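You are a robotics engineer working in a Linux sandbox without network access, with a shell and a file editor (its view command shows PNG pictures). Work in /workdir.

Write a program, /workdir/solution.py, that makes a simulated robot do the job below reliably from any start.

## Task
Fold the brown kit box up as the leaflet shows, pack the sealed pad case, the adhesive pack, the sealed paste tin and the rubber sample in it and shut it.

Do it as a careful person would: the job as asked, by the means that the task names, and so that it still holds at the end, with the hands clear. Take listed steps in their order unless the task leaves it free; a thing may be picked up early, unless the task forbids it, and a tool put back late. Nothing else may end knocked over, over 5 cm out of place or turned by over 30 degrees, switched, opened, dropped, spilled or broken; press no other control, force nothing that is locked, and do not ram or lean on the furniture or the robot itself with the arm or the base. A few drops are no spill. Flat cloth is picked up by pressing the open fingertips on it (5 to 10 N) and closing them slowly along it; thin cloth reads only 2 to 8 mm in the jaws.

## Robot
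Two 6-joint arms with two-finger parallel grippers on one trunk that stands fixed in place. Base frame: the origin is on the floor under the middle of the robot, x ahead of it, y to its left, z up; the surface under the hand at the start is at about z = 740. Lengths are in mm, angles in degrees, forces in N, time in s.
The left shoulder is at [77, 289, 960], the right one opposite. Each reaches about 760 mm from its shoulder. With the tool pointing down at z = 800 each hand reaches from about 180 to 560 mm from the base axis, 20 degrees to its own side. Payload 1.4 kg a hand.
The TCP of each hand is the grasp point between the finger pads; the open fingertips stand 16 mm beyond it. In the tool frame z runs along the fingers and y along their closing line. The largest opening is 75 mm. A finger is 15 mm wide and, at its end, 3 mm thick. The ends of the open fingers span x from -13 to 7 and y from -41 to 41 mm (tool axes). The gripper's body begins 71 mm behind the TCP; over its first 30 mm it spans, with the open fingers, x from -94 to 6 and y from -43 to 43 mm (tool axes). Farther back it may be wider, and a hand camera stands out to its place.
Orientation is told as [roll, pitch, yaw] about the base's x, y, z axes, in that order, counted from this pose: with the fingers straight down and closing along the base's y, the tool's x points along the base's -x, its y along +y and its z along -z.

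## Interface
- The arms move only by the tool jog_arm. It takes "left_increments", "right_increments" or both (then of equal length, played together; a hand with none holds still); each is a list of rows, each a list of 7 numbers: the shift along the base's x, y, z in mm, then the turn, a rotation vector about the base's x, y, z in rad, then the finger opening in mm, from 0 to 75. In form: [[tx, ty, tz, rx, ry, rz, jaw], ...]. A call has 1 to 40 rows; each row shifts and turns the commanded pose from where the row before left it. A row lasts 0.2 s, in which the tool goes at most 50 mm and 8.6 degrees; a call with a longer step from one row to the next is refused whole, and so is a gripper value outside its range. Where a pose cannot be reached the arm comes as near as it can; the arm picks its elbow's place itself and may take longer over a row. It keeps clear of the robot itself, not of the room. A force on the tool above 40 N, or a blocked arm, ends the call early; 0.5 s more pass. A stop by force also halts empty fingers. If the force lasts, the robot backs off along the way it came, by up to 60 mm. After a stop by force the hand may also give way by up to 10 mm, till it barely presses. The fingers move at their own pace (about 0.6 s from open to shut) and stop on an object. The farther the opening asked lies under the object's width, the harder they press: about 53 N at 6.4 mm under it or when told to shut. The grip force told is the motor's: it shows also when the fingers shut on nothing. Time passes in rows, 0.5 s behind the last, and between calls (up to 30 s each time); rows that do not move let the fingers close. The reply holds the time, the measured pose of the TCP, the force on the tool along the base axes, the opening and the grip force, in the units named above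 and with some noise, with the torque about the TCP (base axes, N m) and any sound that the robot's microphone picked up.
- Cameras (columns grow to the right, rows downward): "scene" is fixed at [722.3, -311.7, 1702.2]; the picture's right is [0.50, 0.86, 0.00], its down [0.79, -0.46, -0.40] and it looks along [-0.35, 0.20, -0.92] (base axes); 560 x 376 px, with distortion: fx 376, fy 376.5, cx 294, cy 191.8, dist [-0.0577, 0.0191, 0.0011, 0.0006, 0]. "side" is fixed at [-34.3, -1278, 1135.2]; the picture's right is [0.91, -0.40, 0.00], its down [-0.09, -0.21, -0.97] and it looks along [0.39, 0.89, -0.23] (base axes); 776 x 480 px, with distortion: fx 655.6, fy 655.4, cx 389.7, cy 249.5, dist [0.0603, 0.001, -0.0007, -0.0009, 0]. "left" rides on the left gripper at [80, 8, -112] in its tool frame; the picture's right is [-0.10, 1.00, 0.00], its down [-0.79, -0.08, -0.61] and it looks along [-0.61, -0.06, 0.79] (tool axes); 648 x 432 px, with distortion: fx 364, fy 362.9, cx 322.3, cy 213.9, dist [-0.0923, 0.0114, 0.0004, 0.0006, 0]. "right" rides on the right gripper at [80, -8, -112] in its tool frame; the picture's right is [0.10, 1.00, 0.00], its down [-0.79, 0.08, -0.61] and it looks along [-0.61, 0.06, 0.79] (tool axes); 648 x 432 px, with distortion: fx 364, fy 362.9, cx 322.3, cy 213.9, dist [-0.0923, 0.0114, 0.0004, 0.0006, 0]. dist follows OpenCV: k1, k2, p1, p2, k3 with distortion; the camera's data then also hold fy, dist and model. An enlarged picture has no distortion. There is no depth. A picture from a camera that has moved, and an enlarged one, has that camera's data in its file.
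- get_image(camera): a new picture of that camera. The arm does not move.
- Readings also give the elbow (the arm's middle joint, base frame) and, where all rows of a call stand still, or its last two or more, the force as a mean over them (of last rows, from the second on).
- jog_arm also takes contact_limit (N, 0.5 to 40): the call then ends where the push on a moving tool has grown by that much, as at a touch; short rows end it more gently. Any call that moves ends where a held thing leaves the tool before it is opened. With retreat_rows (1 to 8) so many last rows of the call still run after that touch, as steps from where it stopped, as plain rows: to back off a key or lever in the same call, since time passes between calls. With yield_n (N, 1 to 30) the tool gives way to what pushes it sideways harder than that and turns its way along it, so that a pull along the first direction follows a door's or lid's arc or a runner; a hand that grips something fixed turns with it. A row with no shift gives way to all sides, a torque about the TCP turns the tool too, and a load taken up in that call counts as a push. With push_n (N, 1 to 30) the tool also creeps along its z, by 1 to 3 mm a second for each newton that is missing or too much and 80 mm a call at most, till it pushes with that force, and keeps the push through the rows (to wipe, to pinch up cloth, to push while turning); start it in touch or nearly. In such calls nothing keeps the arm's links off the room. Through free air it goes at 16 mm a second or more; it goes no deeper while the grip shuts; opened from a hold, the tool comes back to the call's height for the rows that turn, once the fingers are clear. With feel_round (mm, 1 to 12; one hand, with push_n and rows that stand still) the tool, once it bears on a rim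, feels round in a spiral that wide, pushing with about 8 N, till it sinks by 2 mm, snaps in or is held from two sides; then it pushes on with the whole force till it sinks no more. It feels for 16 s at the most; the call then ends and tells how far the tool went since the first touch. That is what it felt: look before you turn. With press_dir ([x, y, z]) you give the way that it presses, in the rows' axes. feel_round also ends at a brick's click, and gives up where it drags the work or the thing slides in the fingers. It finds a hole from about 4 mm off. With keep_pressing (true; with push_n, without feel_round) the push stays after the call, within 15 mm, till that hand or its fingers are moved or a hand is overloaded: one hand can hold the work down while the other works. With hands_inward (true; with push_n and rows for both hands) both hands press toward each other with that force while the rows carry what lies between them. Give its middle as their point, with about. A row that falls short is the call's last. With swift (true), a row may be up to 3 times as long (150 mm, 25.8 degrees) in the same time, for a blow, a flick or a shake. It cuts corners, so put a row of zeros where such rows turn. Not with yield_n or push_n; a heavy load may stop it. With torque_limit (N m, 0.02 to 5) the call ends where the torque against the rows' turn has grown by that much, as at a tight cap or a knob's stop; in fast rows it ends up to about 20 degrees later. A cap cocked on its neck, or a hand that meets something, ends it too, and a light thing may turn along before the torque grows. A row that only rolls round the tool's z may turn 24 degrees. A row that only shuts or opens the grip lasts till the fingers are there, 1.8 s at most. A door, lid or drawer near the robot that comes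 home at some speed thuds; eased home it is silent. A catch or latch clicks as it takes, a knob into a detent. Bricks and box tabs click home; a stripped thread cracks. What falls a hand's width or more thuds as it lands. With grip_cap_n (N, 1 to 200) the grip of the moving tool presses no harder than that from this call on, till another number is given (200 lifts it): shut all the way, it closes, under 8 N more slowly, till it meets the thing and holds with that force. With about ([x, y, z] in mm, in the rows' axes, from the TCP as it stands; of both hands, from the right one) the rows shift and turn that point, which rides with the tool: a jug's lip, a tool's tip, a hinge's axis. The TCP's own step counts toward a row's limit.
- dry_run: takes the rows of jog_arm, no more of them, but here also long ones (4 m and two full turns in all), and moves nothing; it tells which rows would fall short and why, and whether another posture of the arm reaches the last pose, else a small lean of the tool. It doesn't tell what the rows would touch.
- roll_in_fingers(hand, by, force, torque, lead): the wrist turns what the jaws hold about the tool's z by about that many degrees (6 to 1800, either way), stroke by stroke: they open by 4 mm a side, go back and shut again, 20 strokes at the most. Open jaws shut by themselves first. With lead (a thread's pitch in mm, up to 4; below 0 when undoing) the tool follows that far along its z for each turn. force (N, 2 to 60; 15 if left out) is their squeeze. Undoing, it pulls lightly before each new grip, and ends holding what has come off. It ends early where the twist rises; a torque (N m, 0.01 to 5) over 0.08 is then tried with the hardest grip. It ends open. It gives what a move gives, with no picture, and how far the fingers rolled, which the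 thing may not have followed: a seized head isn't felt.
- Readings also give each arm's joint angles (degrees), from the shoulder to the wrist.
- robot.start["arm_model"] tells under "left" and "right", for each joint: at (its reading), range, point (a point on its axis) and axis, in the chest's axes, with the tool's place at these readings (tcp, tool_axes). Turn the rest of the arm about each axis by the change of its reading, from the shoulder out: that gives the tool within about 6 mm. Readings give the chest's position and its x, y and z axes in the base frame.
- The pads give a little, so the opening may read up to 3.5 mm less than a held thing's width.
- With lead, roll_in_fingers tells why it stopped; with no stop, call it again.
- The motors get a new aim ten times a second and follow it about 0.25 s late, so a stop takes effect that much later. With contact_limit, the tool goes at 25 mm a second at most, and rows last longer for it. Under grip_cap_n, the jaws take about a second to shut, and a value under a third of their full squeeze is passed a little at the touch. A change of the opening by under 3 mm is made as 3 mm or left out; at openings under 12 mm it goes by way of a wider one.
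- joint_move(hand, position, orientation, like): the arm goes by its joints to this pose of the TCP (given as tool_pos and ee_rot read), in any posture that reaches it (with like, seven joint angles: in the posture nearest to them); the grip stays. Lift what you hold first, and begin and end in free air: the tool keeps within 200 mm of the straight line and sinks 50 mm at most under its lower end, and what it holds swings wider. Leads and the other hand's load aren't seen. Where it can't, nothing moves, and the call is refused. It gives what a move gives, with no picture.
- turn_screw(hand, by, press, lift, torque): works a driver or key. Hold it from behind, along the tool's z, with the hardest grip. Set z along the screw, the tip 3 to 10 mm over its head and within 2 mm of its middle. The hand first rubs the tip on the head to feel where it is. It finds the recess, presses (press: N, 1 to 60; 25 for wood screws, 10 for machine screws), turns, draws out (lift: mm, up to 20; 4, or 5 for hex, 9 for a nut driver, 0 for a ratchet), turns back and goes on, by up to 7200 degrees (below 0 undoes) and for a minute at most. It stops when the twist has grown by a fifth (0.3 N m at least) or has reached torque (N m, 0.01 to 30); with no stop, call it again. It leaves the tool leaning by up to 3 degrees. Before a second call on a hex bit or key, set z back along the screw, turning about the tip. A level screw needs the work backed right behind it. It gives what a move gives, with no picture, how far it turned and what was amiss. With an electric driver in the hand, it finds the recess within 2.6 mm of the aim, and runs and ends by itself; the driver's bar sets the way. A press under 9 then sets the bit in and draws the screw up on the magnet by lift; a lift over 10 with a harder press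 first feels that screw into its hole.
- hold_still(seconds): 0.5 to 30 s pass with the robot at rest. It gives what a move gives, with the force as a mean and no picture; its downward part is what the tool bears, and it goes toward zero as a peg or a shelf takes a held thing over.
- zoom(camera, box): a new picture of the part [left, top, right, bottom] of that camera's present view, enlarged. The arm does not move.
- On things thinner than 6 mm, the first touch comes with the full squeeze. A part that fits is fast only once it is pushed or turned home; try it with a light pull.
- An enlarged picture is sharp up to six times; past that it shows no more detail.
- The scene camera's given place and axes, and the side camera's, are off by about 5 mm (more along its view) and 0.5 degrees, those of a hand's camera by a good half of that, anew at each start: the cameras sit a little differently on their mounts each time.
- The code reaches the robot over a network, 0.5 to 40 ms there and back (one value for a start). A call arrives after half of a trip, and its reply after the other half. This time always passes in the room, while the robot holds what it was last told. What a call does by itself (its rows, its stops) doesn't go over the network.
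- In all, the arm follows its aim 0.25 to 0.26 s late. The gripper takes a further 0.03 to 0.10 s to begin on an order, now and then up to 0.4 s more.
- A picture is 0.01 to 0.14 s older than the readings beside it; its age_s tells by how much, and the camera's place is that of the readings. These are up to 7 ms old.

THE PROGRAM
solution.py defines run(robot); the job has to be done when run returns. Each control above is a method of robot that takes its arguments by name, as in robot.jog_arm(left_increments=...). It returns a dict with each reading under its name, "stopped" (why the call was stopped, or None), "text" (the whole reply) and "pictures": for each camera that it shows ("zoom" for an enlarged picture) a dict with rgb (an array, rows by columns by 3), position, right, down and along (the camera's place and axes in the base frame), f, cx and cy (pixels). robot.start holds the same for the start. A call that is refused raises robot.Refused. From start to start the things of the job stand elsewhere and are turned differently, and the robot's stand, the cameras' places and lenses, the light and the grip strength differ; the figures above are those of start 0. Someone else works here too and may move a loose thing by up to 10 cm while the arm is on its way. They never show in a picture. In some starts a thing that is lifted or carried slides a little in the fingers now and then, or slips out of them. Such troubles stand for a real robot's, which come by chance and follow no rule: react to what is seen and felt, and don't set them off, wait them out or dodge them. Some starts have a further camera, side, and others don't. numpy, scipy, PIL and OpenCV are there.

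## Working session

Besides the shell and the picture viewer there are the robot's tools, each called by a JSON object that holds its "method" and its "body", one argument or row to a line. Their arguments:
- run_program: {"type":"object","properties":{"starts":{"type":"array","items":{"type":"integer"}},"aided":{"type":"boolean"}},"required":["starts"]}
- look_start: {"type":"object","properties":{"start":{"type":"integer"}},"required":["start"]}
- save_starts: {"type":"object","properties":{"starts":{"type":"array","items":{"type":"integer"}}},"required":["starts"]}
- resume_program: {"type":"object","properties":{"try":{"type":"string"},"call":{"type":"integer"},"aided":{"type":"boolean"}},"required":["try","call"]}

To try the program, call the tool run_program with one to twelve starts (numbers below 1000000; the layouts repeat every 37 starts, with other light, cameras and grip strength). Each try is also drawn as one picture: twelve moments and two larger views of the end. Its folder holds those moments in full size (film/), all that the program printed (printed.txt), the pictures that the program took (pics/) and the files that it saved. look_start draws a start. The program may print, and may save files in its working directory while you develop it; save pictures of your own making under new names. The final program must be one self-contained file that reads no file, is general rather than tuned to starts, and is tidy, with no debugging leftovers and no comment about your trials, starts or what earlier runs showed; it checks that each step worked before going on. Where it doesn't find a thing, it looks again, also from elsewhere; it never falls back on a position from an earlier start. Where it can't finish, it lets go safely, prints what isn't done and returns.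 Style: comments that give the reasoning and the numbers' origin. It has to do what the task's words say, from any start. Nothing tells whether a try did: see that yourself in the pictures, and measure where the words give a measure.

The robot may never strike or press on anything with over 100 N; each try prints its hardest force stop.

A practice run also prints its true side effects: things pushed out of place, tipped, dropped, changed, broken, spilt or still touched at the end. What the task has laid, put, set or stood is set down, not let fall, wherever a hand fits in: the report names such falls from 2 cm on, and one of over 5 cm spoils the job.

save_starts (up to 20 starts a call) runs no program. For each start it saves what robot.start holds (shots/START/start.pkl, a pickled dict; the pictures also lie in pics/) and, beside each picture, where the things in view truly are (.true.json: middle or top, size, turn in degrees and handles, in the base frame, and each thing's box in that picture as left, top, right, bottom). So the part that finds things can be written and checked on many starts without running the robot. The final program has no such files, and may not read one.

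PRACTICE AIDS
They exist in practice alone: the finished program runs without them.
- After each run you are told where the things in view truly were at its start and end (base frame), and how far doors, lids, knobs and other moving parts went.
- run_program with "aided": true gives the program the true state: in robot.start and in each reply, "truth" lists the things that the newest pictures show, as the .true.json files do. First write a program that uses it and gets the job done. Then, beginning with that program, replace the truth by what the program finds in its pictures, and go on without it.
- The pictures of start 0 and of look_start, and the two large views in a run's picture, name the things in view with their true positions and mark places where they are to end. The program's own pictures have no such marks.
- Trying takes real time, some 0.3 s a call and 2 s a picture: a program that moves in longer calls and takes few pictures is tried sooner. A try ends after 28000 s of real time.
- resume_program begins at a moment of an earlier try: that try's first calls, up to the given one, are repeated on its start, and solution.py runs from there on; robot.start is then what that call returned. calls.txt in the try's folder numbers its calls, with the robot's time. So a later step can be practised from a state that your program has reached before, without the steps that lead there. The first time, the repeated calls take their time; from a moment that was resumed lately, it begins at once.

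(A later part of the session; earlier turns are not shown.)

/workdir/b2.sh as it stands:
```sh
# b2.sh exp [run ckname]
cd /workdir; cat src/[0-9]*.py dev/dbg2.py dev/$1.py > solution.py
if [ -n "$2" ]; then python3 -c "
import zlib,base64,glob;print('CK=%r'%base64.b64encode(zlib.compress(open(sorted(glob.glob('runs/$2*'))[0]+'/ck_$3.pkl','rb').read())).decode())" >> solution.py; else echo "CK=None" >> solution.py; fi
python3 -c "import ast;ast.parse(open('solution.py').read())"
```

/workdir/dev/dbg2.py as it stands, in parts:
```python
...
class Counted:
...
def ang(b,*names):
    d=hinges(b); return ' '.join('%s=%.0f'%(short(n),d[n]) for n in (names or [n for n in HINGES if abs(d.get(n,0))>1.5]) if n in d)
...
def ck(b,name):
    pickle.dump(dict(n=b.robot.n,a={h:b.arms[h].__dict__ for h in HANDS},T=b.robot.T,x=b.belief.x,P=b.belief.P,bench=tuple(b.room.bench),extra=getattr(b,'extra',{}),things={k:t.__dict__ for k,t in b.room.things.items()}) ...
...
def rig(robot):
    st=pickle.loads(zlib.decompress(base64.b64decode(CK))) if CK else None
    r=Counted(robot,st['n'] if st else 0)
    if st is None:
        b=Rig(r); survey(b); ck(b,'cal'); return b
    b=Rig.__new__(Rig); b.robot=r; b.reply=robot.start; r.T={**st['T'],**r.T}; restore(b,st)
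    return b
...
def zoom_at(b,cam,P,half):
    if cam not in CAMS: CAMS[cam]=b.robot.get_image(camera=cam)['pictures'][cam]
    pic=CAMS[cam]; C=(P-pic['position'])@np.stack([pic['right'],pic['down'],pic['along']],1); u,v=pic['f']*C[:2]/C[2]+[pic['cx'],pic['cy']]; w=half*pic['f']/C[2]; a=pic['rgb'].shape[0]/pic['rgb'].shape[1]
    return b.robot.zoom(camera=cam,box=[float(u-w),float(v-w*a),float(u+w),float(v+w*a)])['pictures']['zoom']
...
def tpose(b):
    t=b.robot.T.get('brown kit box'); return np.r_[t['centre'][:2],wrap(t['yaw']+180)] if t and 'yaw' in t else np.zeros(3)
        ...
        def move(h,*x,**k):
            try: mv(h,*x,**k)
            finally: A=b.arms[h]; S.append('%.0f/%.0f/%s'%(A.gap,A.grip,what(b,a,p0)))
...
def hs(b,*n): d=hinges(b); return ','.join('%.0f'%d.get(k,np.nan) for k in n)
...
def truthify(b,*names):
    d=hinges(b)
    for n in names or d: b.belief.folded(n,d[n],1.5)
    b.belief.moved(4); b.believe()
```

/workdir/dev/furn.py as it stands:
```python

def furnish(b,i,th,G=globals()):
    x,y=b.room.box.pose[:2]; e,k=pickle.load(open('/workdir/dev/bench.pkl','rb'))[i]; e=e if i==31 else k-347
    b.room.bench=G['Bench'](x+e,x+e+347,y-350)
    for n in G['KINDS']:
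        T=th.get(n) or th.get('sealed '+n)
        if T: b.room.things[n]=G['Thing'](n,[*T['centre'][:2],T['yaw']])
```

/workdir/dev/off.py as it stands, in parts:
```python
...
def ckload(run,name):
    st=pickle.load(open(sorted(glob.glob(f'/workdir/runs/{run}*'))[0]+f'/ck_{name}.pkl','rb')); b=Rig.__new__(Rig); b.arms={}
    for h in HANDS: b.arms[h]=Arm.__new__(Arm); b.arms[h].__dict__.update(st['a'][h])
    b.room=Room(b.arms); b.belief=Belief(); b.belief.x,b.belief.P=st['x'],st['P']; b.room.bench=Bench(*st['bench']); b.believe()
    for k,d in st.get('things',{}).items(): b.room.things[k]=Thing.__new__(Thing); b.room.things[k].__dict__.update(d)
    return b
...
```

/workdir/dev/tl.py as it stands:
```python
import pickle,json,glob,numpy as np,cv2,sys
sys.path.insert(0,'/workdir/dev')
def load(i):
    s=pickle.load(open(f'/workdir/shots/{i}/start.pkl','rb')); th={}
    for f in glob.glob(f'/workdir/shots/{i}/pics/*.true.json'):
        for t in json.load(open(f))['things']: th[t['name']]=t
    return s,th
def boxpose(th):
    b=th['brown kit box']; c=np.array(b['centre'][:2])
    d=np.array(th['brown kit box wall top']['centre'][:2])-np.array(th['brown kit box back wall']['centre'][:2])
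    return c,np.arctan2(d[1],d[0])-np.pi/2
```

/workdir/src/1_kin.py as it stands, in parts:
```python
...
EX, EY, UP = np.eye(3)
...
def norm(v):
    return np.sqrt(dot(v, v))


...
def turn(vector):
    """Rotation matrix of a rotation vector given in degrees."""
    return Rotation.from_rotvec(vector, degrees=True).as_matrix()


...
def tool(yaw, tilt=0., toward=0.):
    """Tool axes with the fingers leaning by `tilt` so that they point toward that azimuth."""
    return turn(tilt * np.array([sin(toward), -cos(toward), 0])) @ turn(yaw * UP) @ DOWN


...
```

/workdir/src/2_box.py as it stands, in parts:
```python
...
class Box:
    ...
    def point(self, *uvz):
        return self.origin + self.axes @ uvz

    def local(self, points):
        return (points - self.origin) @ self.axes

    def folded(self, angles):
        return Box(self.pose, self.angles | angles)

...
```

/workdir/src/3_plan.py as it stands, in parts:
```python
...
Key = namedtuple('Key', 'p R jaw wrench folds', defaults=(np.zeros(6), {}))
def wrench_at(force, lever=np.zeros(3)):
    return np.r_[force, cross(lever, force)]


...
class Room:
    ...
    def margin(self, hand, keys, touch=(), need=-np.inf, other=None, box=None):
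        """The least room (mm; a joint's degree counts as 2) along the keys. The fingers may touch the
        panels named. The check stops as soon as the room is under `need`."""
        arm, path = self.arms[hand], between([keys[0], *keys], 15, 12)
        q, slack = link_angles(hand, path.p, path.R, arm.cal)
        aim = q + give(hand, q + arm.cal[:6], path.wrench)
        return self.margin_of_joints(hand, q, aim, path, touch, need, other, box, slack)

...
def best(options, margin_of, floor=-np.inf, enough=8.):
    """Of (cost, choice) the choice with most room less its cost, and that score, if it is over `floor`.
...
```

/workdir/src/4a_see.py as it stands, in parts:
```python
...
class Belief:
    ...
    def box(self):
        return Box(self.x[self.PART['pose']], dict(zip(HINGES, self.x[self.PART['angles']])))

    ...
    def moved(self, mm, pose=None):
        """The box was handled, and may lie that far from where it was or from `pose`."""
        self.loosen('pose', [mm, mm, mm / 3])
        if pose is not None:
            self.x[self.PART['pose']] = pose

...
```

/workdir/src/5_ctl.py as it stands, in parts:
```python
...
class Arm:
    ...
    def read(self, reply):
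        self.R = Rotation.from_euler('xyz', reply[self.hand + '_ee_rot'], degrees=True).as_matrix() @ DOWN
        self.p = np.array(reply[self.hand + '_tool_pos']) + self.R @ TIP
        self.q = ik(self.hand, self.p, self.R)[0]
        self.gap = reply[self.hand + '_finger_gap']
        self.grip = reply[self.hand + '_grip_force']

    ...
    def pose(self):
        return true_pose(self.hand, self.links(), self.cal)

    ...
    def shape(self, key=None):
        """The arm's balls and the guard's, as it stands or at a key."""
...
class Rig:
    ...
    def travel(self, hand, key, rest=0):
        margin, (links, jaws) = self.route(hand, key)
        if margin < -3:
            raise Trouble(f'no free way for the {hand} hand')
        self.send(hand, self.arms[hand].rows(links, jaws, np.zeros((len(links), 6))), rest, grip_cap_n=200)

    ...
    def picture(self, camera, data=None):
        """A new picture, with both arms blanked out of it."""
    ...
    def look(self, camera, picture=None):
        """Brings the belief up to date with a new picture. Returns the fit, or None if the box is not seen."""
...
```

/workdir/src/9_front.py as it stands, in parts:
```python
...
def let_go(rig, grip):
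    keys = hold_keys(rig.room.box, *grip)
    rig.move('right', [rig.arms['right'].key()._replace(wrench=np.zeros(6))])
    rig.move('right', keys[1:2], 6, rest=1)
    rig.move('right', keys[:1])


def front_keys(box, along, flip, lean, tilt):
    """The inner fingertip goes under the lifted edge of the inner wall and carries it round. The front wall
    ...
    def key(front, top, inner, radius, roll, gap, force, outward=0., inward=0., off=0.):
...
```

{"method": "resume_program", "body": {
  "try": "066_start33",
  "call": 222,
  "aided": true
}}

```text
start 33: the program ran to its end; ended at 427 s after 18 calls; force stops 0; side effects: none; picture: runs/067_start33/film.png
truly, at the start (base frame, mm): brown kit box middle [395.0, -208.0, 741.0], turned 160.0 degrees; sealed pad case middle [507.0, 35.0, 749.0], turned 76.0 degrees; brown kit box inside top [395.0, -210.0, 743.0], turned 160.0 degrees; adhesive pack middle [636.0, 83.0, 750.0], turned -141.0 degrees; sealed paste tin middle [348.0, 70.0, 749.0], turned -6.0 degrees; rubber sample middle [280.0, 130.0, 749.0], turned 110.0 degrees; brown kit box right side middle [284.0, -168.0, 741.0], turned to -0.0 degrees (shut 90.0, open 0.0); brown kit box front wall middle [434.0, -102.0, 741.0], turned to -0.0 degrees (shut 90.0, open 0.0); brown kit box right front ear middle [323.0, -62.0, 741.0], turned to -0.0 degrees (shut 90.0, open 0.0); brown kit box wall top middle [445.0, -74.0, 741.0], turned to -0.0 degrees (shut 90.0, open 0.0); brown kit box back wall middle [357.0, -315.0, 741.0], turned to -0.0 degrees (shut 90.0, open 0.0); brown kit box inner wall middle [455.0, -46.0, 741.0], turned to -0.0 degrees (shut 90.0, open 0.0); brown kit box right back ear middle [246.0, -273.0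, 741.0], turned to 0.0 degrees (shut 90.0, open 0.0); brown kit box left side middle [506.0, -249.0, 741.0], turned to 0.0 degrees (shut 90.0, open 0.0); brown kit box left front ear middle [545.0, -143.0, 741.0], turned to -0.0 degrees (shut 90.0, open 0.0); brown kit box left back ear middle [468.0, -354.0, 741.0], turned to 0.0 degrees (shut 90.0, open 0.0)
truly, at the end (base frame, mm): brown kit box middle [450.0, 32.0, 760.0], turned 173.0 degrees; sealed pad case middle [507.0, 35.0, 749.0], turned 76.0 degrees; brown kit box inside top [450.0, 31.0, 762.0], turned 173.0 degrees; adhesive pack middle [636.0, 83.0, 750.0], turned -141.0 degrees; sealed paste tin middle [348.0, 70.0, 749.0], turned -6.0 degrees; rubber sample middle [280.0, 130.0, 749.0], turned 110.0 degrees; brown kit box left lid wing middle [529.0, -204.0, 749.0], turned to 0.4 degrees (shut 90.0, open 0.0); brown kit box lid middle [423.0, -187.0, 748.0], turned to 0.6 degrees (shut 90.0, open 0.0); brown kit box left back ear middle [505.0, -65.0, 786.0], turned to 79.8 degrees (shut 90.0, open 0.0); brown kit box lid flap middle [410.0, -289.0, 743.0], turned to 0.4 degrees (shut 90.0, open 0.0); brown kit box back wall middle [436.0, -80.0, 754.0], turned to -0.6 degrees (shut 90.0, open 0.0); box leaflet middle [697.0, -220.0, 873.0], turned -90.0 degrees; brown kit box right back ear middle [371.0, -52.0, 786.0], turned to 72.9 degrees (shut 90.0, open 0.0); brown kit box right lid wing middle [315.0, -177.0, 747.0], turned to 0.0 degrees (shut 90.0, open 0.0); brown kit box left side middle [544.0, 19.0, 787.0], turned to 82.2 degrees (shut 90.0, open 0.0); brown kit box right front ear middle [394.0, 124.0, 796.0], turned to 84.6 degrees (shut 90.0, open 0.0)
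truly, parts that move: brown kit box right side turns from 90 (shut) to 0 (open) degrees: -0 at the start, -0 to 88.3 on the way, 88.3 at the end; brown kit box front wall turns from 90 (shut) to 0 (open) degrees: -0 at the start, -0 to 90.6 on the way, 90 at the end; brown kit box right front ear turns from 90 (shut) to 0 (open) degrees: -0 at the start, -0 to 102.6 on the way, 84.6 at the end; brown kit box wall top turns from 90 (shut) to 0 (open) degrees: -0 at the start, -0 to 75.6 on the way, 69.3 at the end; brown kit box back wall turns from 90 (shut) to 0 (open) degrees: -0 at the start, -0.6 to 0.3 on the way, -0.6 at the end; brown kit box inner wall turns from 90 (shut) to 0 (open) degrees: -0 at the start, -0 to 110.6 on the way, 110.6 at the end; brown kit box right back ear turns from 90 (shut) to 0 (open) degrees: 0 at the start, 0 to 72.9 on the way, 72.9 at the end; brown kit box left side turns from 90 (shut) to 0 (open) degrees: 0 at the start, 0 to 88.3 on the way, 82.2 at the end
1 0,18,0,80,87,80,74 A [-31. 205.  11.] err [-1. -3.  0.] g0/41 F5 [0. 0. 0.]
2 -0,18,1,80,87,80,74 A [-31. 192.   7.] err [-1.  2. -2.] g0/40 F6 [0. 0. 0.]
3 10,37,9,80,87,80,74 A [-25. 154.  20.] err [ 5. -6. 10.] g0/41 F7 [ 0. -2.  0.]
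4 17,36,8,80,88,80,75 A [-25. 150.  35.] err [ 5. -8.  7.] g0/40 F6 [ 0. -2.  0.]
5 24,33,6,80,86,80,76 A [-31. 144.  44.] err [-1. -2. -4.] g0/41 F7 [-2. -3.  1.]
6 58,28,5,79,87,81,86 A [-31. 114.  70.] err [-0. -7.  2.] g15/0 F5 [-3. -4.  1.]
7 85,28,4,78,87,88,89 A [-31.  77.  79.] err [-1. -6.  2.] g31/0 F6 [-3. -4.  1.]
8 90,40,12,79,87,97,91 A [-30.  62.  72.] err [-0. -6.  3.] g34/1 F11 [-3. -4.  1.]
9 91,63,19,84,87,103,93 A [-32.  59.  58.] err [-2. -4.  0.] g28/4 F13 [-3. -4.  1.]
10 89,76,93,88,88,90,90 A [-41.  71.  18.] err [-11.   8. -33.] g25/3 F6 [-2. -2.  0.]
11 89,72,99,88,88,90,90 A [-47.  67.   4.] err [-17.  -3. -37.] g18/3 F12 [-2. -2.  0.]
left hand: stopped in row 3 (left hand): the held thing left the tool; the commanded pose is now the measured one
front=90 top=69 inner=111 near=88 nfe=85 nbe=73 far=82 ffe=90 fbe=80
CK front 238
```

View /workdir/runs/067_start33/film.png

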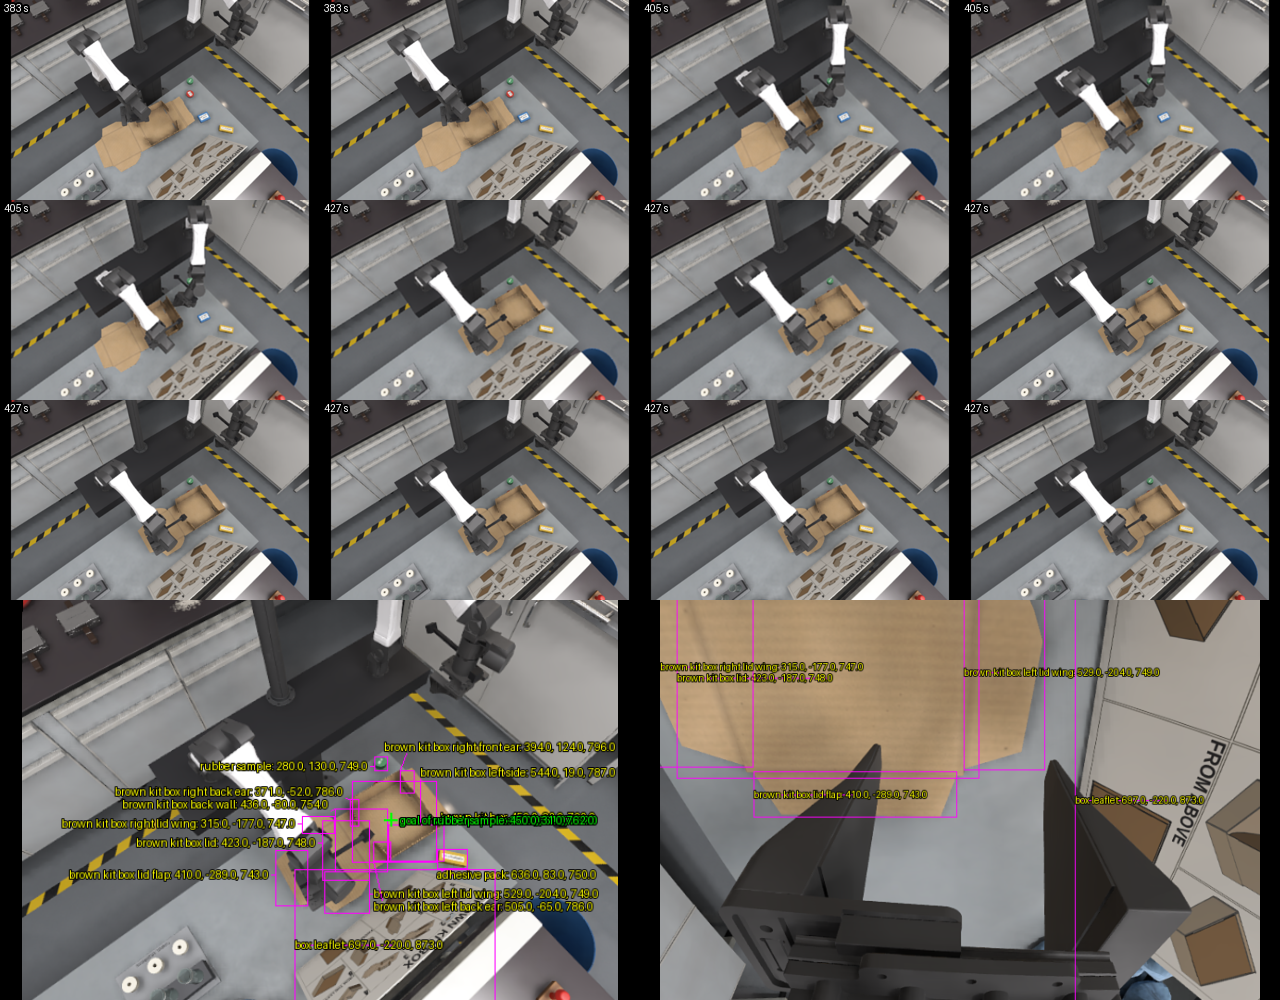

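```bash
cd /workdir; tail -20 runs/067_start33/calls.txt; grep -rn "SOUND" runs/*/printed.txt | head
```

```text
221 394.1 s jog_arm
222 394.1 s get_image
223 397.1 s jog_arm
224 398.6 s jog_arm
225 400.5 s jog_arm
226 401.8 s jog_arm
227 403.3 s jog_arm
228 405.1 s jog_arm
229 407.5 s jog_arm
230 409.2 s jog_arm
231 411.1 s jog_arm
232 415.4 s jog_arm
233 417.6 s jog_arm
234 419.4 s jog_arm
235 420.7 s jog_arm
236 421.8 s jog_arm
237 423.1 s jog_arm
238 426.9 s jog_arm
239 426.9 s get_image
240 426.9 s zoom
```

{"method": "resume_program", "body": {
  "try": "067_start33",
  "call": 233,
  "aided": true
}}

```text
start 33: the program ran to its end; ended at 425 s after 6 calls; force stops 0; side effects: kit box inner is still touched; kit box left side is still touched; picture: runs/068_start33/film.png
truly, at the start (base frame, mm): brown kit box middle [395.0, -208.0, 741.0], turned 160.0 degrees; sealed pad case middle [507.0, 35.0, 749.0], turned 76.0 degrees; brown kit box inside top [395.0, -210.0, 743.0], turned 160.0 degrees; adhesive pack middle [636.0, 83.0, 750.0], turned -141.0 degrees; sealed paste tin middle [348.0, 70.0, 749.0], turned -6.0 degrees; rubber sample middle [280.0, 130.0, 749.0], turned 110.0 degrees; brown kit box right side middle [284.0, -168.0, 741.0], turned to -0.0 degrees (shut 90.0, open 0.0); brown kit box front wall middle [434.0, -102.0, 741.0], turned to -0.0 degrees (shut 90.0, open 0.0); brown kit box right front ear middle [323.0, -62.0, 741.0], turned to -0.0 degrees (shut 90.0, open 0.0); brown kit box wall top middle [445.0, -74.0, 741.0], turned to -0.0 degrees (shut 90.0, open 0.0); brown kit box back wall middle [357.0, -315.0, 741.0], turned to -0.0 degrees (shut 90.0, open 0.0); brown kit box inner wall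 middle [455.0, -46.0, 741.0], turned to -0.0 degrees (shut 90.0, open 0.0); brown kit box right back ear middle [246.0, -273.0, 741.0], turned to 0.0 degrees (shut 90.0, open 0.0); brown kit box left side middle [506.0, -249.0, 741.0], turned to 0.0 degrees (shut 90.0, open 0.0); brown kit box left front ear middle [545.0, -143.0, 741.0], turned to -0.0 degrees (shut 90.0, open 0.0); brown kit box left back ear middle [468.0, -354.0, 741.0], turned to 0.0 degrees (shut 90.0, open 0.0)
truly, at the end (base frame, mm): brown kit box middle [375.0, -199.0, 741.0], turned 171.0 degrees; sealed pad case middle [507.0, 35.0, 749.0], turned 76.0 degrees; brown kit box inside top [375.0, -201.0, 743.0], turned 171.0 degrees; adhesive pack middle [636.0, 83.0, 750.0], turned -141.0 degrees; sealed paste tin middle [348.0, 70.0, 749.0], turned -6.0 degrees; rubber sample middle [280.0, 130.0, 749.0], turned 110.0 degrees; brown kit box left side middle [466.0, -213.0, 768.0], turned to 87.3 degrees (shut 90.0, open 0.0); brown kit box right front ear middle [325.0, -107.0, 769.0], turned to 89.5 degrees (shut 90.0, open 0.0); brown kit box inner wall middle [386.0, -128.0, 773.0], turned to 97.7 degrees (shut 90.0, open 0.0); brown kit box front wall middle [388.0, -113.0, 768.0], turned to 88.7 degrees (shut 90.0, open 0.0); brown kit box wall top middle [388.0, -115.0, 796.0], turned to 62.1 degrees (shut 90.0, open 0.0); brown kit box right side middle [283.0, -185.0, 768.0], turned to 87.4 degrees (shut 90.0, open 0.0); brown kit box left front ear middle [450.0, -126.0, 769.0], turned to 89.5 degrees (shut 90.0, open 0.0); brown kit box left back ear middle [425.0, -296.0, 769.0], turned to 79.8 degrees (shut 90.0, open 0.0); brown kit box back wall middle [358.0, -311.0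, 741.0], turned to 0.0 degrees (shut 90.0, open 0.0); brown kit box right back ear middle [297.0, -280.0, 769.0], turned to 72.9 degrees (shut 90.0, open 0.0)
truly, parts that move: brown kit box right side turns from 90 (shut) to 0 (open) degrees: -0 at the start, -0 to 88.3 on the way, 87.4 at the end; brown kit box front wall turns from 90 (shut) to 0 (open) degrees: -0 at the start, -0 to 90.6 on the way, 88.7 at the end; brown kit box right front ear turns from 90 (shut) to 0 (open) degrees: -0 at the start, -0 to 102.6 on the way, 89.5 at the end; brown kit box wall top turns from 90 (shut) to 0 (open) degrees: -0 at the start, -0 to 75.6 on the way, 62.1 at the end; brown kit box back wall turns from 90 (shut) to 0 (open) degrees: -0 at the start, -0 to 0.3 on the way, 0 at the end; brown kit box inner wall turns from 90 (shut) to 0 (open) degrees: -0 at the start, -0 to 111.3 on the way, 97.7 at the end; brown kit box right back ear turns from 90 (shut) to 0 (open) degrees: 0 at the start, 0 to 72.9 on the way, 72.9 at the end; brown kit box left side turns from 90 (shut) to 0 (open) degrees: 0 at the start, 0 to 88.1 on the way, 87.3 at the end
17.6 3.6 [338.3, -121.0, 764.6] {'inner wall': 98.7, 'front wall': 89.2, 'wall top': 72.5} {} None
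time_s: 417.6
left_tool_pos: [338.3, -121.0, 764.6]
left_ee_rot: [-0.5, -11.7, -11.0]
left_contact_force: [-4.4, 12.3, 2.9]
left_mean force: [-3.64, 10.55, 3.9]
left_ft_torque: [-0.12, 0.03, -0.01]
left_finger_gap: 17.6
left_grip_force: 3.6
left_joint angles: [55.6, 63.5, 0.0, 56.0, 51.8, 97.9, 44.0]
left_elbow: [205.2, 88.2, 1078.0]
right_tool_pos: [463.3, -213.1, 782.6]
right_ee_rot: [-4.4, -1.0, -96.5]
right_contact_force: [-3.8, -0.1, 11.7]
right_mean force: [-3.3, -0.69, 11.02]
right_ft_torque: [0.05, -0.4, 0.05]
right_finger_gap: 2.4
right_grip_force: 53.3
right_joint angles: [6.2, 43.7, 0.0, 90.5, 50.3, 90.0, 102.8]
right_elbow: [261.0, -278.1, 1151.1]
left joints allow a turn about the tool's z of: [170.0, -70.0]
chest position: [-0.1, -0.0, 959.9]
chest axes: [[1.0, 0.0, 0.0002], [0.0, 1.0, -0.0001], [-0.0002, 0.0001, 1.0]]
stops so far: 1, the hardest at 40 N
13.6 4.8 [339.5, -118.7, 765.0] {'front wall': 89.7, 'inner wall': 105.7, 'wall top': 69.7} {'stopped in row 3 (left hand)': 'the held thing left the tool; the commanded pose is now the measured one'} stopped in row 3 (left hand): the held thing left the tool; the commanded pose is now the measured one
11.2 5.2 [339.8, -117.6, 765.1] {'front wall': 89.8, 'inner wall': 108.3, 'wall top': 69.5} {} None
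9.2 12.4 [339.7, -117.3, 765.2] {'front wall': 90.1, 'inner wall': 110.7, 'wall top': 69.3} {} None
8.4 53.5 [339.7, -117.3, 765.3] {'front wall': 90.3, 'inner wall': 111.2, 'wall top': 68.8} {} None
8.4 53.1 [339.8, -117.4, 765.4] {'front wall': 90.3, 'inner wall': 111.3, 'wall top': 68.8} {} None
30.4 1.2 [340.5, -122.6, 765.8] {'inner wall': 97.7, 'front wall': 88.7, 'wall top': 62.1} {} None
```

```bash
cd /workdir; cat > dev/y7.py <<'E'
def press_keys(box,along,yaw,lean,roll):
    u,v=box.axes[:,0],box.axes[:,1]
    R=turn(roll*u)@turn(lean*v)@tool(box.pose[2]+yaw); p=box.point(along,82,57)
    return [Key(p+45*UP,R,0),Key(p+4*UP,R,0)]+[Key(p,R,0,wrench_at(-f*UP)) for f in (8,15,22,28)]
def mv(b,h,ks,*a,**k):
    for _ in range(3):
        try: return b.move(h,ks,*a,**k)
        except Stopped as e:
            print(str(e)[:90])
            if 'held thing' not in str(e): return
def run(robot):
    b=rig(robot)
    grip,pin=(-30, 1, -15, 42), ('far', 0, 1, 0); A=b.arms['left']; p0=tpose(b)
    keys=front_keys(b.room.box,*grip)
    def show(i,h,k):
        A=b.arms[h]; p,R=A.pose(); print(i,hs(b,'front','top','inner','near','far'),b.room.box.local(p).round(),'err',(b.room.box.axes.T@(p-k.p)).round(),'g%.0f/%.0f'%(A.gap,A.grip),'F%.0f'%norm(np.array(b.reply[h+'_contact_force'])),(tpose(b)-p0),[x for x in b.reply['text'].split('\n') if 'lick' in x or 'ound' in x])
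    if 'sq' not in b.extra:
        mv(b,'left',keys[1:10],6,rest=1)
        for i in (10,11,12): mv(b,'left',[keys[i]],6,rest=3); show(i,'left',keys[i])
        k=Key(A.pose()[0]+5*UP,keys[12].R,6,wrench_at(-3*b.room.box.axes[:,1]),keys[12].folds); mv(b,'left',[k],6,rest=3); show(13,'left',k)
        let_go(b,pin); show(14,'left',k); truthify(b); b.look('right'); b.extra['sq']=1; ck(b,'sq')
    g,sc=best([(abs(g[2])/10+abs(g[3])/10+abs(g[0]-40)/20,g) for g in product((40,60),(90,-90),(0,15,30),(0,-20))],lambda g,need:b.room.margin('right',press_keys(b.room.box,*g),['front','top','inner','far front ear'],need))
    print(g,sc,b.room.why); ks=press_keys(b.room.box,*g); b.travel('right',ks[0]); b.look('right'); ks=press_keys(b.room.box,*g)
    for i,k in enumerate(ks[1:]): mv(b,'right',[k],6,rest=3); show(i,'right',k)
    mv(b,'left',[A.key()._replace(jaw=0)],rest=3); show('sq','right',k)
    mv(b,'right',ks[1::-1]); show('up','right',k)
    mv(b,'left',[A.key()._replace(jaw=35,wrench=np.zeros(6))],rest=3); mv(b,'left',[A.key()._replace(p=A.key().p+70*UP)]); b.picture('scene'); print(ang(b)); ck(b,'front')
E
sh b2.sh y7 066 held
```

```text
(no output)
```

{"method": "resume_program", "body": {
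  "try": "066_start33",
  "call": 222,
  "aided": true
}}

```text
start 33: the program crashed; ended at 416 s after 10 calls; force stops 0; side effects: kit box front is still touched; kit box inner is still touched; picture: runs/069_start33/film.png
truly, at the start (base frame, mm): brown kit box middle [395.0, -208.0, 741.0], turned 160.0 degrees; sealed pad case middle [507.0, 35.0, 749.0], turned 76.0 degrees; brown kit box inside top [395.0, -210.0, 743.0], turned 160.0 degrees; adhesive pack middle [636.0, 83.0, 750.0], turned -141.0 degrees; sealed paste tin middle [348.0, 70.0, 749.0], turned -6.0 degrees; rubber sample middle [280.0, 130.0, 749.0], turned 110.0 degrees; brown kit box right side middle [284.0, -168.0, 741.0], turned to -0.0 degrees (shut 90.0, open 0.0); brown kit box front wall middle [434.0, -102.0, 741.0], turned to -0.0 degrees (shut 90.0, open 0.0); brown kit box right front ear middle [323.0, -62.0, 741.0], turned to -0.0 degrees (shut 90.0, open 0.0); brown kit box wall top middle [445.0, -74.0, 741.0], turned to -0.0 degrees (shut 90.0, open 0.0); brown kit box back wall middle [357.0, -315.0, 741.0], turned to -0.0 degrees (shut 90.0, open 0.0); brown kit box inner wall middle [455.0, -46.0, 741.0], turned to -0.0 degrees (shut 90.0, open 0.0); brown kit box right back ear middle [246.0, -273.0, 741.0], turned to 0.0 degrees (shut 90.0, open 0.0); brown kit box left side middle [506.0, -249.0, 741.0], turned to 0.0 degrees (shut 90.0, open 0.0); brown kit box left front ear middle [545.0, -143.0, 741.0], turned to -0.0 degrees (shut 90.0, open 0.0); brown kit box left back ear middle [468.0, -354.0, 741.0], turned to 0.0 degrees (shut 90.0, open 0.0)
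truly, at the end (base frame, mm): brown kit box middle [363.0, -218.0, 747.0], turned 171.0 degrees; sealed pad case middle [507.0, 35.0, 749.0], turned 76.0 degrees; brown kit box inside top [362.0, -220.0, 749.0], turned 171.0 degrees; adhesive pack middle [636.0, 83.0, 750.0], turned -141.0 degrees; sealed paste tin middle [348.0, 70.0, 749.0], turned -6.0 degrees; rubber sample middle [280.0, 130.0, 749.0], turned 110.0 degrees; brown kit box wall top middle [376.0, -136.0, 801.0], turned to 59.8 degrees (shut 90.0, open 0.0); brown kit box inner wall middle [376.0, -139.0, 777.0], turned to 118.6 degrees (shut 90.0, open 0.0); brown kit box front wall middle [377.0, -133.0, 773.0], turned to 90.4 degrees (shut 90.0, open 0.0); brown kit box right front ear middle [314.0, -125.0, 774.0], turned to 89.9 degrees (shut 90.0, open 0.0); brown kit box left side middle [454.0, -233.0, 774.0], turned to 87.9 degrees (shut 90.0, open 0.0); brown kit box left front ear middle [439.0, -146.0, 774.0], turned to 89.9 degrees (shut 90.0, open 0.0); brown kit box right side middle [272.0, -203.0, 774.0], turned to 88.0 degrees (shut 90.0, open 0.0); brown kit box left back ear middle [411.0, -316.0, 776.0], turned to 79.8 degrees (shut 90.0, open 0.0); brown kit box right back ear middle [284.0, -298.0, 776.0], turned to 72.9 degrees (shut 90.0, open 0.0); brown kit box back wall middle [344.0, -330.0, 748.0], turned to -1.6 degrees (shut 90.0, open 0.0)
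truly, parts that move: brown kit box right side turns from 90 (shut) to 0 (open) degrees: -0 at the start, -0 to 88 on the way, 88 at the end; brown kit box front wall turns from 90 (shut) to 0 (open) degrees: -0 at the start, -0 to 90.6 on the way, 90.4 at the end; brown kit box right front ear turns from 90 (shut) to 0 (open) degrees: -0 at the start, -0 to 99.4 on the way, 89.9 at the end; brown kit box wall top turns from 90 (shut) to 0 (open) degrees: -0 at the start, -0 to 61.8 on the way, 59.8 at the end; brown kit box back wall turns from 90 (shut) to 0 (open) degrees: -0 at the start, -1.6 to 0.3 on the way, -1.6 at the end; brown kit box inner wall turns from 90 (shut) to 0 (open) degrees: -0 at the start, -0 to 118.6 on the way, 118.6 at the end; brown kit box right back ear turns from 90 (shut) to 0 (open) degrees: 0 at the start, 0 to 72.9 on the way, 72.9 at the end; brown kit box left side turns from 90 (shut) to 0 (open) degrees: 0 at the start, 0 to 87.9 on the way, 87.9 at the end
10 91,54,43,84,86 [-33.  72.  50.] err [-3. -3.  2.] g25/3 F16 [-4. -5.  1.] []
11 90,62,86,87,87 [-32.  70.  40.] err [-2. -9. -2.] g18/7 F17 [-4. -5.  1.] []
12 90,62,108,88,87 [-31.  75.  39.] err [-1. -8.  5.] g11/12 F9 [-3. -5.  1.] []
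13 90,62,118,88,88 [-30.  76.  41.] err [ 1.  1. -3.] g8/21 F12 [-3. -5.  1.] []
14 90,60,119,88,88 [-35.  60.  45.] err [ -4. -15.   1.] g8/22 F8 [-12. -21.   0.] []
CK sq 232
None -inf {'reach': np.float64(-14.674025731842903), 'joints': np.float64(-78.30891461465146)}
Traceback (most recent call last):
  File "solution.py", line 1658, in run
    print(g,sc,b.room.why); ks=press_keys(b.room.box,*g); b.travel('right',ks[0]); b.look('right'); ks=press_keys(b.room.box,*g)
                               ~~~~~~~~~~^^^^^^^^^^^^^^^
TypeError: Value after * must be an iterable, not NoneType
```

```bash
cd /workdir; cat > /tmp/t.py <<'E'
exec(open('/workdir/dev/off.py').read())
b=ckload('069','sq'); print(b.room.box.pose,b.room.box.angles)
def press_keys(box,along,yaw,lean,roll):
    u,v=box.axes[:,0],box.axes[:,1]
    R=turn(lean*v)@turn(roll*u)@tool(box.pose[2]+yaw); p=box.point(along,92,55)
    return [Key(p+45*UP,R,0),Key(p+4*UP,R,0)]+[Key(p,R,0,wrench_at(-f*UP,-10*v)) for f in (8,15,22,28)]
print(tool(90),tool(-90))
for g in product((25,45),(90,-90),(0,15),(20,35,45)):
    m=b.room.margin('right',press_keys(b.room.box,*g),['front','top','inner','far front ear']); print(g,'%.0f'%m,{k:int(v) for k,v in b.room.why.items() if v<12})
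E
python3 /tmp/t.py
```

```text
[ 362.8 -219.6   -9.7] {'front': np.float64(90.35395942968418), 'top': np.float64(59.721125847275836), 'inner': np.float64(118.51630185116561), 'back': np.float64(-0.31459911909218796), 'lid': np.float64(0.7843479649794117), 'flap': np.float64(0.1), 'near': np.float64(88.0), 'near front ear': np.float64(89.9), 'near back ear': np.float64(72.9), 'near wing': np.float64(0.46607922419039943), 'far': np.float64(87.785533435697), 'far front ear': np.float64(89.97901181710725), 'far back ear': np.float64(79.70570485753785), 'far wing': np.float64(0.13191461984012331)}
[[-0. -1.  0.]
 [-1.  0.  0.]
 [ 0.  0. -1.]] [[-0.  1.  0.]
 [ 1.  0.  0.]
 [ 0.  0. -1.]]
(25, 90, 0, 20) -92 {'guard': -91, 'arm': -40}
(25, 90, 0, 35) -64 {'strain': 2, 'guard': -64, 'arm': -38}
(25, 90, 0, 45) -39 {'strain': -9, 'guard': -39, 'arm': -28}
(25, 90, 15, 20) -42 {'guard': -42, 'arm': -30}
(25, 90, 15, 35) -33 {'guard': -28, 'arm': -32}
(25, 90, 15, 45) -27 {'guard': -16, 'arm': -26}
(25, -90, 0, 20) -54 {'joints': 10, 'strain': -3, 'guard': -54, 'arm': -25}
(25, -90, 0, 35) -68 {'strain': -14, 'guard': -68, 'arm': -17}
(25, -90, 0, 45) -62 {'strain': -18, 'guard': -62, 'arm': -12}
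(25, -90, 15, 20) -22 {'guard': -20, 'arm': -21}
(25, -90, 15, 35) -28 {'strain': 0, 'guard': -28, 'arm': -14}
(25, -90, 15, 45) -26 {'strain': -9, 'guard': -25, 'arm': -10}
(45, 90, 0, 20) -75 {'guard': -74, 'arm': -30}
(45, 90, 0, 35) -55 {'strain': 0, 'guard': -55, 'arm': -32}
(45, 90, 0, 45) -33 {'strain': -11, 'guard': -33, 'arm': -31}
(45, 90, 15, 20) -36 {'guard': -36, 'arm': -31}
(45, 90, 15, 35) -20 {'guard': -10, 'arm': -20}
(45, 90, 15, 45) -30 {'guard': 0, 'arm': -30}
(45, -90, 0, 20) -38 {'strain': -6, 'guard': -37, 'arm': -23}
(45, -90, 0, 35) -48 {'strain': -18, 'guard': -48, 'arm': -12}
(45, -90, 0, 45) -44 {'strain': -22, 'guard': -43, 'arm': -8, 'far': 0}
(45, -90, 15, 20) -24 {'guard': -2, 'arm': -23}
(45, -90, 15, 35) -9 {'strain': -4, 'guard': -8, 'arm': -8, 'far': 4}
(45, -90, 15, 45) -14 {'strain': -14, 'guard': -6, 'arm': -5, 'far': -2}
```

```bash
cd /workdir; cat > /tmp/t.py <<'E'
exec(open('/workdir/dev/off.py').read())
b=ckload('066','held'); box=b.room.box
def press_keys(box,along,yaw,lean,roll):
    u,v=box.axes[:,0],box.axes[:,1]
    R=turn(lean*v)@turn(roll*u)@tool(box.pose[2]+yaw); p=box.point(along,83,57)
    return [Key(p+45*UP,R,0),Key(p+4*UP,R,0)]+[Key(p,R,0,wrench_at(-f*UP)) for f in (8,24)]
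done=box.folded({'front':90,'top':70,'inner':110,'near':88,'far':88,'near front ear':90,'far front ear':90})
for grip in ((-30,1,-15,42),(-55,1,-15,42),(-55,1,-30,42),(-30,1,-30,42)):
    ks=front_keys(box,*grip); m=b.room.margin('left',ks,('front','top','inner','near front ear','far front ear')); print(grip,'%.0f'%m,{k:int(v) for k,v in b.room.why.items() if v<8})
    other=b.arms['left'].shape(ks[-3]); out=[]
    for g in product((45,65),(90,-90,45,-45,0),(0,15,25),(0,20,35)):
        m=b.room.margin('right',press_keys(box,*g),['front','top','inner','far front ear'],-20,other,done); out.append((int(m),g,{k:int(v) for k,v in b.room.why.items() if v<8}))
    for o in sorted(out,key=lambda o:-o[0])[:4]: print('    ',o)
E
python3 /tmp/t.py
```

```text
(-30, 1, -15, 42) 9 {}
     (9, (65, -90, 25, 20), {})
     (8, (65, 90, 25, 35), {})
     (8, (65, 45, 15, 35), {})
     (7, (65, 45, 25, 35), {'strain': 7})
(-55, 1, -15, 42) -8 {'platform': -8, 'clutter': 7}
     (19, (65, 90, 25, 35), {})
     (18, (65, 45, 15, 35), {})
     (16, (65, 90, 15, 35), {})
     (14, (45, 90, 25, 35), {})
(-55, 1, -30, 42) -45 {'platform': -44, 'strain': -10, 'clutter': 5}
     (31, (65, 45, 0, 20), {})
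     (27, (45, 90, 15, 35), {})
     (27, (45, 45, 15, 20), {})
     (26, (45, 90, 15, 20), {})
(-30, 1, -30, 42) -22 {'platform': -22, 'strain': -13}
     (24, (65, 90, 15, 35), {})
     (20, (45, 45, 15, 20), {})
     (19, (45, 90, 25, 35), {})
     (19, (65, 90, 25, 35), {})
```

```bash
cd /workdir; python3 - <<'E'
from dev.ed import *
sub('dev/y7.py',"R=turn(roll*u)@turn(lean*v)@tool(box.pose[2]+yaw); p=box.point(along,82,57)","R=turn(lean*v)@turn(roll*u)@tool(box.pose[2]+yaw); p=box.point(along,84,58)")
sub('dev/y7.py',"product((40,60),(90,-90),(0,15,30),(0,-20))","product((65,72),(90,-90,45),(15,25),(20,35))")
sub('dev/y7.py',"    g,sc=best","    mv(b,'left',[A.key()._replace(p=A.pose()[0]-12*UP,jaw=8,wrench=wrench_at(-3*UP))],rest=2); b.belief.moved(8); b.look('scene'); b.look('right'); print(b.room.box.pose,tpose(b))\n    g,sc=best")
sub('dev/y7.py',"(8,15,22,28)","(6,12,17,22,27)")
E
sh b2.sh y7 069 sq
```

```text
(no output)
```

{"method": "resume_program", "body": {
  "try": "069_start33",
  "call": 232,
  "aided": true
}}

```text
start 33: the program ran to its end; ended at 447 s after 16 calls; force stops 0; side effects: none; picture: runs/070_start33/film.png
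truly, at the start (base frame, mm): brown kit box middle [395.0, -208.0, 741.0], turned 160.0 degrees; sealed pad case middle [507.0, 35.0, 749.0], turned 76.0 degrees; brown kit box inside top [395.0, -210.0, 743.0], turned 160.0 degrees; adhesive pack middle [636.0, 83.0, 750.0], turned -141.0 degrees; sealed paste tin middle [348.0, 70.0, 749.0], turned -6.0 degrees; rubber sample middle [280.0, 130.0, 749.0], turned 110.0 degrees; brown kit box right side middle [284.0, -168.0, 741.0], turned to -0.0 degrees (shut 90.0, open 0.0); brown kit box front wall middle [434.0, -102.0, 741.0], turned to -0.0 degrees (shut 90.0, open 0.0); brown kit box right front ear middle [323.0, -62.0, 741.0], turned to -0.0 degrees (shut 90.0, open 0.0); brown kit box wall top middle [445.0, -74.0, 741.0], turned to -0.0 degrees (shut 90.0, open 0.0); brown kit box back wall middle [357.0, -315.0, 741.0], turned to -0.0 degrees (shut 90.0, open 0.0); brown kit box inner wall middle [455.0, -46.0, 741.0], turned to -0.0 degrees (shut 90.0, open 0.0); brown kit box right back ear middle [246.0, -273.0, 741.0], turned to 0.0 degrees (shut 90.0, open 0.0); brown kit box left side middle [506.0, -249.0, 741.0], turned to 0.0 degrees (shut 90.0, open 0.0); brown kit box left front ear middle [545.0, -143.0, 741.0], turned to -0.0 degrees (shut 90.0, open 0.0); brown kit box left back ear middle [468.0, -354.0, 741.0], turned to 0.0 degrees (shut 90.0, open 0.0)
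truly, at the end (base frame, mm): brown kit box middle [361.0, -224.0, 741.0], turned 171.0 degrees; sealed pad case middle [507.0, 35.0, 749.0], turned 76.0 degrees; brown kit box inside top [361.0, -226.0, 743.0], turned 171.0 degrees; adhesive pack middle [636.0, 83.0, 750.0], turned -141.0 degrees; sealed paste tin middle [348.0, 70.0, 749.0], turned -6.0 degrees; rubber sample middle [280.0, 130.0, 749.0], turned 110.0 degrees; brown kit box inner wall middle [376.0, -130.0, 800.0], turned to 72.2 degrees (shut 90.0, open 0.0); brown kit box wall top middle [380.0, -107.0, 787.0], turned to 33.8 degrees (shut 90.0, open 0.0); brown kit box left front ear middle [441.0, -149.0, 772.0], turned to 81.6 degrees (shut 90.0, open 0.0); brown kit box right front ear middle [309.0, -129.0, 772.0], turned to 84.5 degrees (shut 90.0, open 0.0); brown kit box front wall middle [378.0, -123.0, 763.0], turned to 52.1 degrees (shut 90.0, open 0.0); brown kit box left side middle [455.0, -240.0, 768.0], turned to 82.2 degrees (shut 90.0, open 0.0); brown kit box right side middle [267.0, -209.0, 768.0], turned to 80.6 degrees (shut 90.0, open 0.0); brown kit box left back ear middle [413.0, -322.0, 772.0], turned to 79.8 degrees (shut 90.0, open 0.0); brown kit box right back ear middle [279.0, -304.0, 772.0], turned to 72.9 degrees (shut 90.0, open 0.0); brown kit box back wall middle [343.0, -336.0, 742.0], turned to 0.0 degrees (shut 90.0, open 0.0)
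truly, parts that move: brown kit box right side turns from 90 (shut) to 0 (open) degrees: -0 at the start, -0 to 88 on the way, 80.6 at the end; brown kit box front wall turns from 90 (shut) to 0 (open) degrees: -0 at the start, -0 to 90.6 on the way, 52.1 at the end; brown kit box right front ear turns from 90 (shut) to 0 (open) degrees: -0 at the start, -0 to 99.4 on the way, 84.5 at the end; brown kit box wall top turns from 90 (shut) to 0 (open) degrees: -0 at the start, -0 to 61.8 on the way, 33.8 at the end; brown kit box back wall turns from 90 (shut) to 0 (open) degrees: -0 at the start, -1.6 to 0.3 on the way, 0 at the end; brown kit box inner wall turns from 90 (shut) to 0 (open) degrees: -0 at the start, -0 to 121 on the way, 72.2 at the end; brown kit box right back ear turns from 90 (shut) to 0 (open) degrees: 0 at the start, 0 to 72.9 on the way, 72.9 at the end; brown kit box left side turns from 90 (shut) to 0 (open) degrees: 0 at the start, 0 to 87.9 on the way, 82.2 at the end
[ 365.3 -219.6   -9.4] [ 365. -221.   -9.]
(72, 45, 15, 35) 1.4000000000000004 {'reach': np.float64(59.57387865426551), 'joints': np.float64(41.90401262950479), 'platform': np.float64(180.5013781230603), 'strain': np.float64(11.51023099298726), 'table': np.float64(93.43738072813846), 'clutter': np.float64(66.09119660600105), 'guard': np.float64(11.98054714717179), 'arm': np.float64(10.603193494835764), 'floor': np.float64(94.69419366527701), 'front': np.float64(61.29950974389348), 'top': np.float64(59.198951797033644), 'inner': np.float64(55.52109076876742), 'back': np.float64(123.41300292383215), 'lid': np.float64(148.27218295193646), 'flap': np.float64(273.95363320849725), 'near': np.float64(128.94627144737098), 'near front ear': np.float64(125.21134436326486), 'near back ear':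 np.float64(111.3333192526573), 'near wing': np.float64(161.79224184361624), 'far': np.float64(19.697184289589238), 'far front ear': np.float64(63.731709472020725), 'far back ear': np.float64(78.49501053135536), 'far wing': np.float64(148.1254348575237)}
   look 237 right 0.97 top:43/58~5 front:95/90~1
0 90,58,119,88,88 [73. 84. 61.] err [ 1.  0. -1.] g0/41 F2 [ 2. -3.  0.] []
1 90,58,119,88,88 [72. 90. 55.] err [-0.  6. -3.] g0/40 F7 [ 2. -3.  0.] []
2 90,58,119,88,88 [72. 92. 51.] err [-0.  8. -7.] g0/40 F12 [ 2. -3.  0.] []
3 90,58,119,88,88 [72. 92. 50.] err [-0.  8. -8.] g0/40 F17 [ 2. -3.  0.] []
4 90,58,119,88,88 [71. 92. 49.] err [-1.  8. -9.] g0/41 F21 [ 2. -3.  0.] []
5 90,58,119,88,88 [72. 91. 48.] err [ -0.   7. -10.] g0/41 F26 [ 2. -3.  0.] []
sq 90,58,121,88,88 [72. 91. 48.] err [ -0.   7. -10.] g0/40 F26 [ 2. -3.  0.] []
up 90,58,121,88,88 [ 69.  92. 102.] err [-3.  8. 44.] g0/41 F2 [ 2. -3.  0.] []
front=52 top=34 inner=72 near=81 nfe=84 nbe=73 far=82 ffe=82 fbe=80
CK front 248
```

```bash
cd /workdir; python3 - <<'E'
from dev.ed import *
sub('dev/y7.py',"p=box.point(along,84,58)","p=box.point(along,102,63)")
sub('dev/y7.py',"wrench_at(-f*UP))","wrench_at(-f*UP,-20*v))")
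cut('dev/y7.py',"    g,sc=best","ks=press_keys(b.room.box,*g); b.travel","    g=(66,90,20,45); print(b.room.margin('right',press_keys(b.room.box,*g),['front','top','inner','far front ear']),{k:int(v) for k,v in b.room.why.items() if v<8}); ")
sub('dev/y7.py',"b.travel('right',ks[0]); b.look('right'); ks=press_keys(b.room.box,*g)","b.travel('right',ks[0])")
sub('dev/y7.py',"    mv(b,'left',[A.key()._replace(jaw=0)]","    zoom_at(b,'scene',b.room.box.point(50,85,50),70); b.picture('right'); b.picture('left')\n    mv(b,'left',[A.key()._replace(jaw=0)]")
E
sh b2.sh y7 069 sq
```

```text
(no output)
```

{"method": "resume_program", "body": {
  "try": "069_start33",
  "call": 232,
  "aided": true
}}

```text
start 33: the program ran to its end; ended at 448 s after 20 calls; force stops 0; side effects: none; picture: runs/071_start33/film.png
truly, at the start (base frame, mm): brown kit box middle [395.0, -208.0, 741.0], turned 160.0 degrees; sealed pad case middle [507.0, 35.0, 749.0], turned 76.0 degrees; brown kit box inside top [395.0, -210.0, 743.0], turned 160.0 degrees; adhesive pack middle [636.0, 83.0, 750.0], turned -141.0 degrees; sealed paste tin middle [348.0, 70.0, 749.0], turned -6.0 degrees; rubber sample middle [280.0, 130.0, 749.0], turned 110.0 degrees; brown kit box right side middle [284.0, -168.0, 741.0], turned to -0.0 degrees (shut 90.0, open 0.0); brown kit box front wall middle [434.0, -102.0, 741.0], turned to -0.0 degrees (shut 90.0, open 0.0); brown kit box right front ear middle [323.0, -62.0, 741.0], turned to -0.0 degrees (shut 90.0, open 0.0); brown kit box wall top middle [445.0, -74.0, 741.0], turned to -0.0 degrees (shut 90.0, open 0.0); brown kit box back wall middle [357.0, -315.0, 741.0], turned to -0.0 degrees (shut 90.0, open 0.0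); brown kit box inner wall middle [455.0, -46.0, 741.0], turned to -0.0 degrees (shut 90.0, open 0.0); brown kit box right back ear middle [246.0, -273.0, 741.0], turned to 0.0 degrees (shut 90.0, open 0.0); brown kit box left side middle [506.0, -249.0, 741.0], turned to 0.0 degrees (shut 90.0, open 0.0); brown kit box left front ear middle [545.0, -143.0, 741.0], turned to -0.0 degrees (shut 90.0, open 0.0); brown kit box left back ear middle [468.0, -354.0, 741.0], turned to 0.0 degrees (shut 90.0, open 0.0)
truly, at the end (base frame, mm): brown kit box middle [363.0, -223.0, 741.0], turned 171.0 degrees; sealed pad case middle [507.0, 35.0, 749.0], turned 76.0 degrees; brown kit box inside top [363.0, -224.0, 743.0], turned 171.0 degrees; adhesive pack middle [636.0, 83.0, 750.0], turned -141.0 degrees; sealed paste tin middle [348.0, 70.0, 749.0], turned -6.0 degrees; rubber sample middle [280.0, 130.0, 749.0], turned 110.0 degrees; brown kit box inner wall middle [378.0, -128.0, 800.0], turned to 72.2 degrees (shut 90.0, open 0.0); brown kit box wall top middle [382.0, -105.0, 787.0], turned to 33.8 degrees (shut 90.0, open 0.0); brown kit box left front ear middle [442.0, -146.0, 772.0], turned to 81.6 degrees (shut 90.0, open 0.0); brown kit box right front ear middle [310.0, -127.0, 772.0], turned to 84.6 degrees (shut 90.0, open 0.0); brown kit box front wall middle [379.0, -121.0, 763.0], turned to 52.1 degrees (shut 90.0, open 0.0); brown kit box left side middle [457.0, -237.0, 768.0], turned to 82.2 degrees (shut 90.0, open 0.0); brown kit box right side middle [269.0, -208.0, 768.0], turned to 80.6 degrees (shut 90.0, open 0.0); brown kit box left back ear middle [416.0, -320.0, 772.0], turned to 79.8 degrees (shut 90.0, open 0.0); brown kit box right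 back ear middle [282.0, -303.0, 772.0], turned to 72.9 degrees (shut 90.0, open 0.0); brown kit box back wall middle [346.0, -334.0, 741.0], turned to 0.0 degrees (shut 90.0, open 0.0)
truly, parts that move: brown kit box right side turns from 90 (shut) to 0 (open) degrees: -0 at the start, -0 to 88 on the way, 80.6 at the end; brown kit box front wall turns from 90 (shut) to 0 (open) degrees: -0 at the start, -0 to 90.5 on the way, 52.1 at the end; brown kit box right front ear turns from 90 (shut) to 0 (open) degrees: -0 at the start, -0 to 90 on the way, 84.6 at the end; brown kit box wall top turns from 90 (shut) to 0 (open) degrees: -0 at the start, -0 to 59.8 on the way, 33.8 at the end; brown kit box back wall turns from 90 (shut) to 0 (open) degrees: -0 at the start, -1.6 to -0 on the way, 0 at the end; brown kit box inner wall turns from 90 (shut) to 0 (open) degrees: -0 at the start, -0 to 121 on the way, 72.2 at the end; brown kit box right back ear turns from 90 (shut) to 0 (open) degrees: 0 at the start, 0 to 72.9 on the way, 72.9 at the end; brown kit box left side turns from 90 (shut) to 0 (open) degrees: 0 at the start, 0 to 87.9 on the way, 82.2 at the end
[ 366.2 -220.3   -9.3] [ 365. -222.   -9.]
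-3.6010264663932503 {'arm': -3}
0 90,58,119,88,88 [ 65. 104.  66.] err [-1.  2. -1.] g0/41 F2 [ 2. -4.  0.] []
1 90,58,119,88,88 [ 63. 102.  52.] err [ -3.   0. -11.] g0/40 F6 [ 2. -4.  0.] []
2 90,58,119,88,88 [ 63. 102.  51.] err [ -3.  -0. -12.] g0/41 F10 [ 2. -4.  0.] []
3 90,58,119,88,88 [ 63. 100.  50.] err [ -3.  -2. -13.] g0/40 F17 [ 2. -4.  0.] []
4 90,58,119,88,88 [ 63. 101.  49.] err [ -3.  -1. -14.] g0/41 F21 [ 2. -4.  0.] []
5 90,58,119,88,88 [ 62. 101.  48.] err [ -4.  -1. -15.] g0/41 F26 [ 2. -4.  0.] []
sq 90,58,121,88,88 [ 62. 101.  48.] err [ -4.  -1. -15.] g0/40 F25 [ 2. -4.  0.] []
up 90,58,121,88,88 [ 67. 105. 105.] err [ 1.  3. 42.] g0/41 F2 [ 2. -4.  0.] []
front=52 top=34 inner=72 near=81 nfe=85 nbe=73 far=82 ffe=82 fbe=80
CK front 252
```

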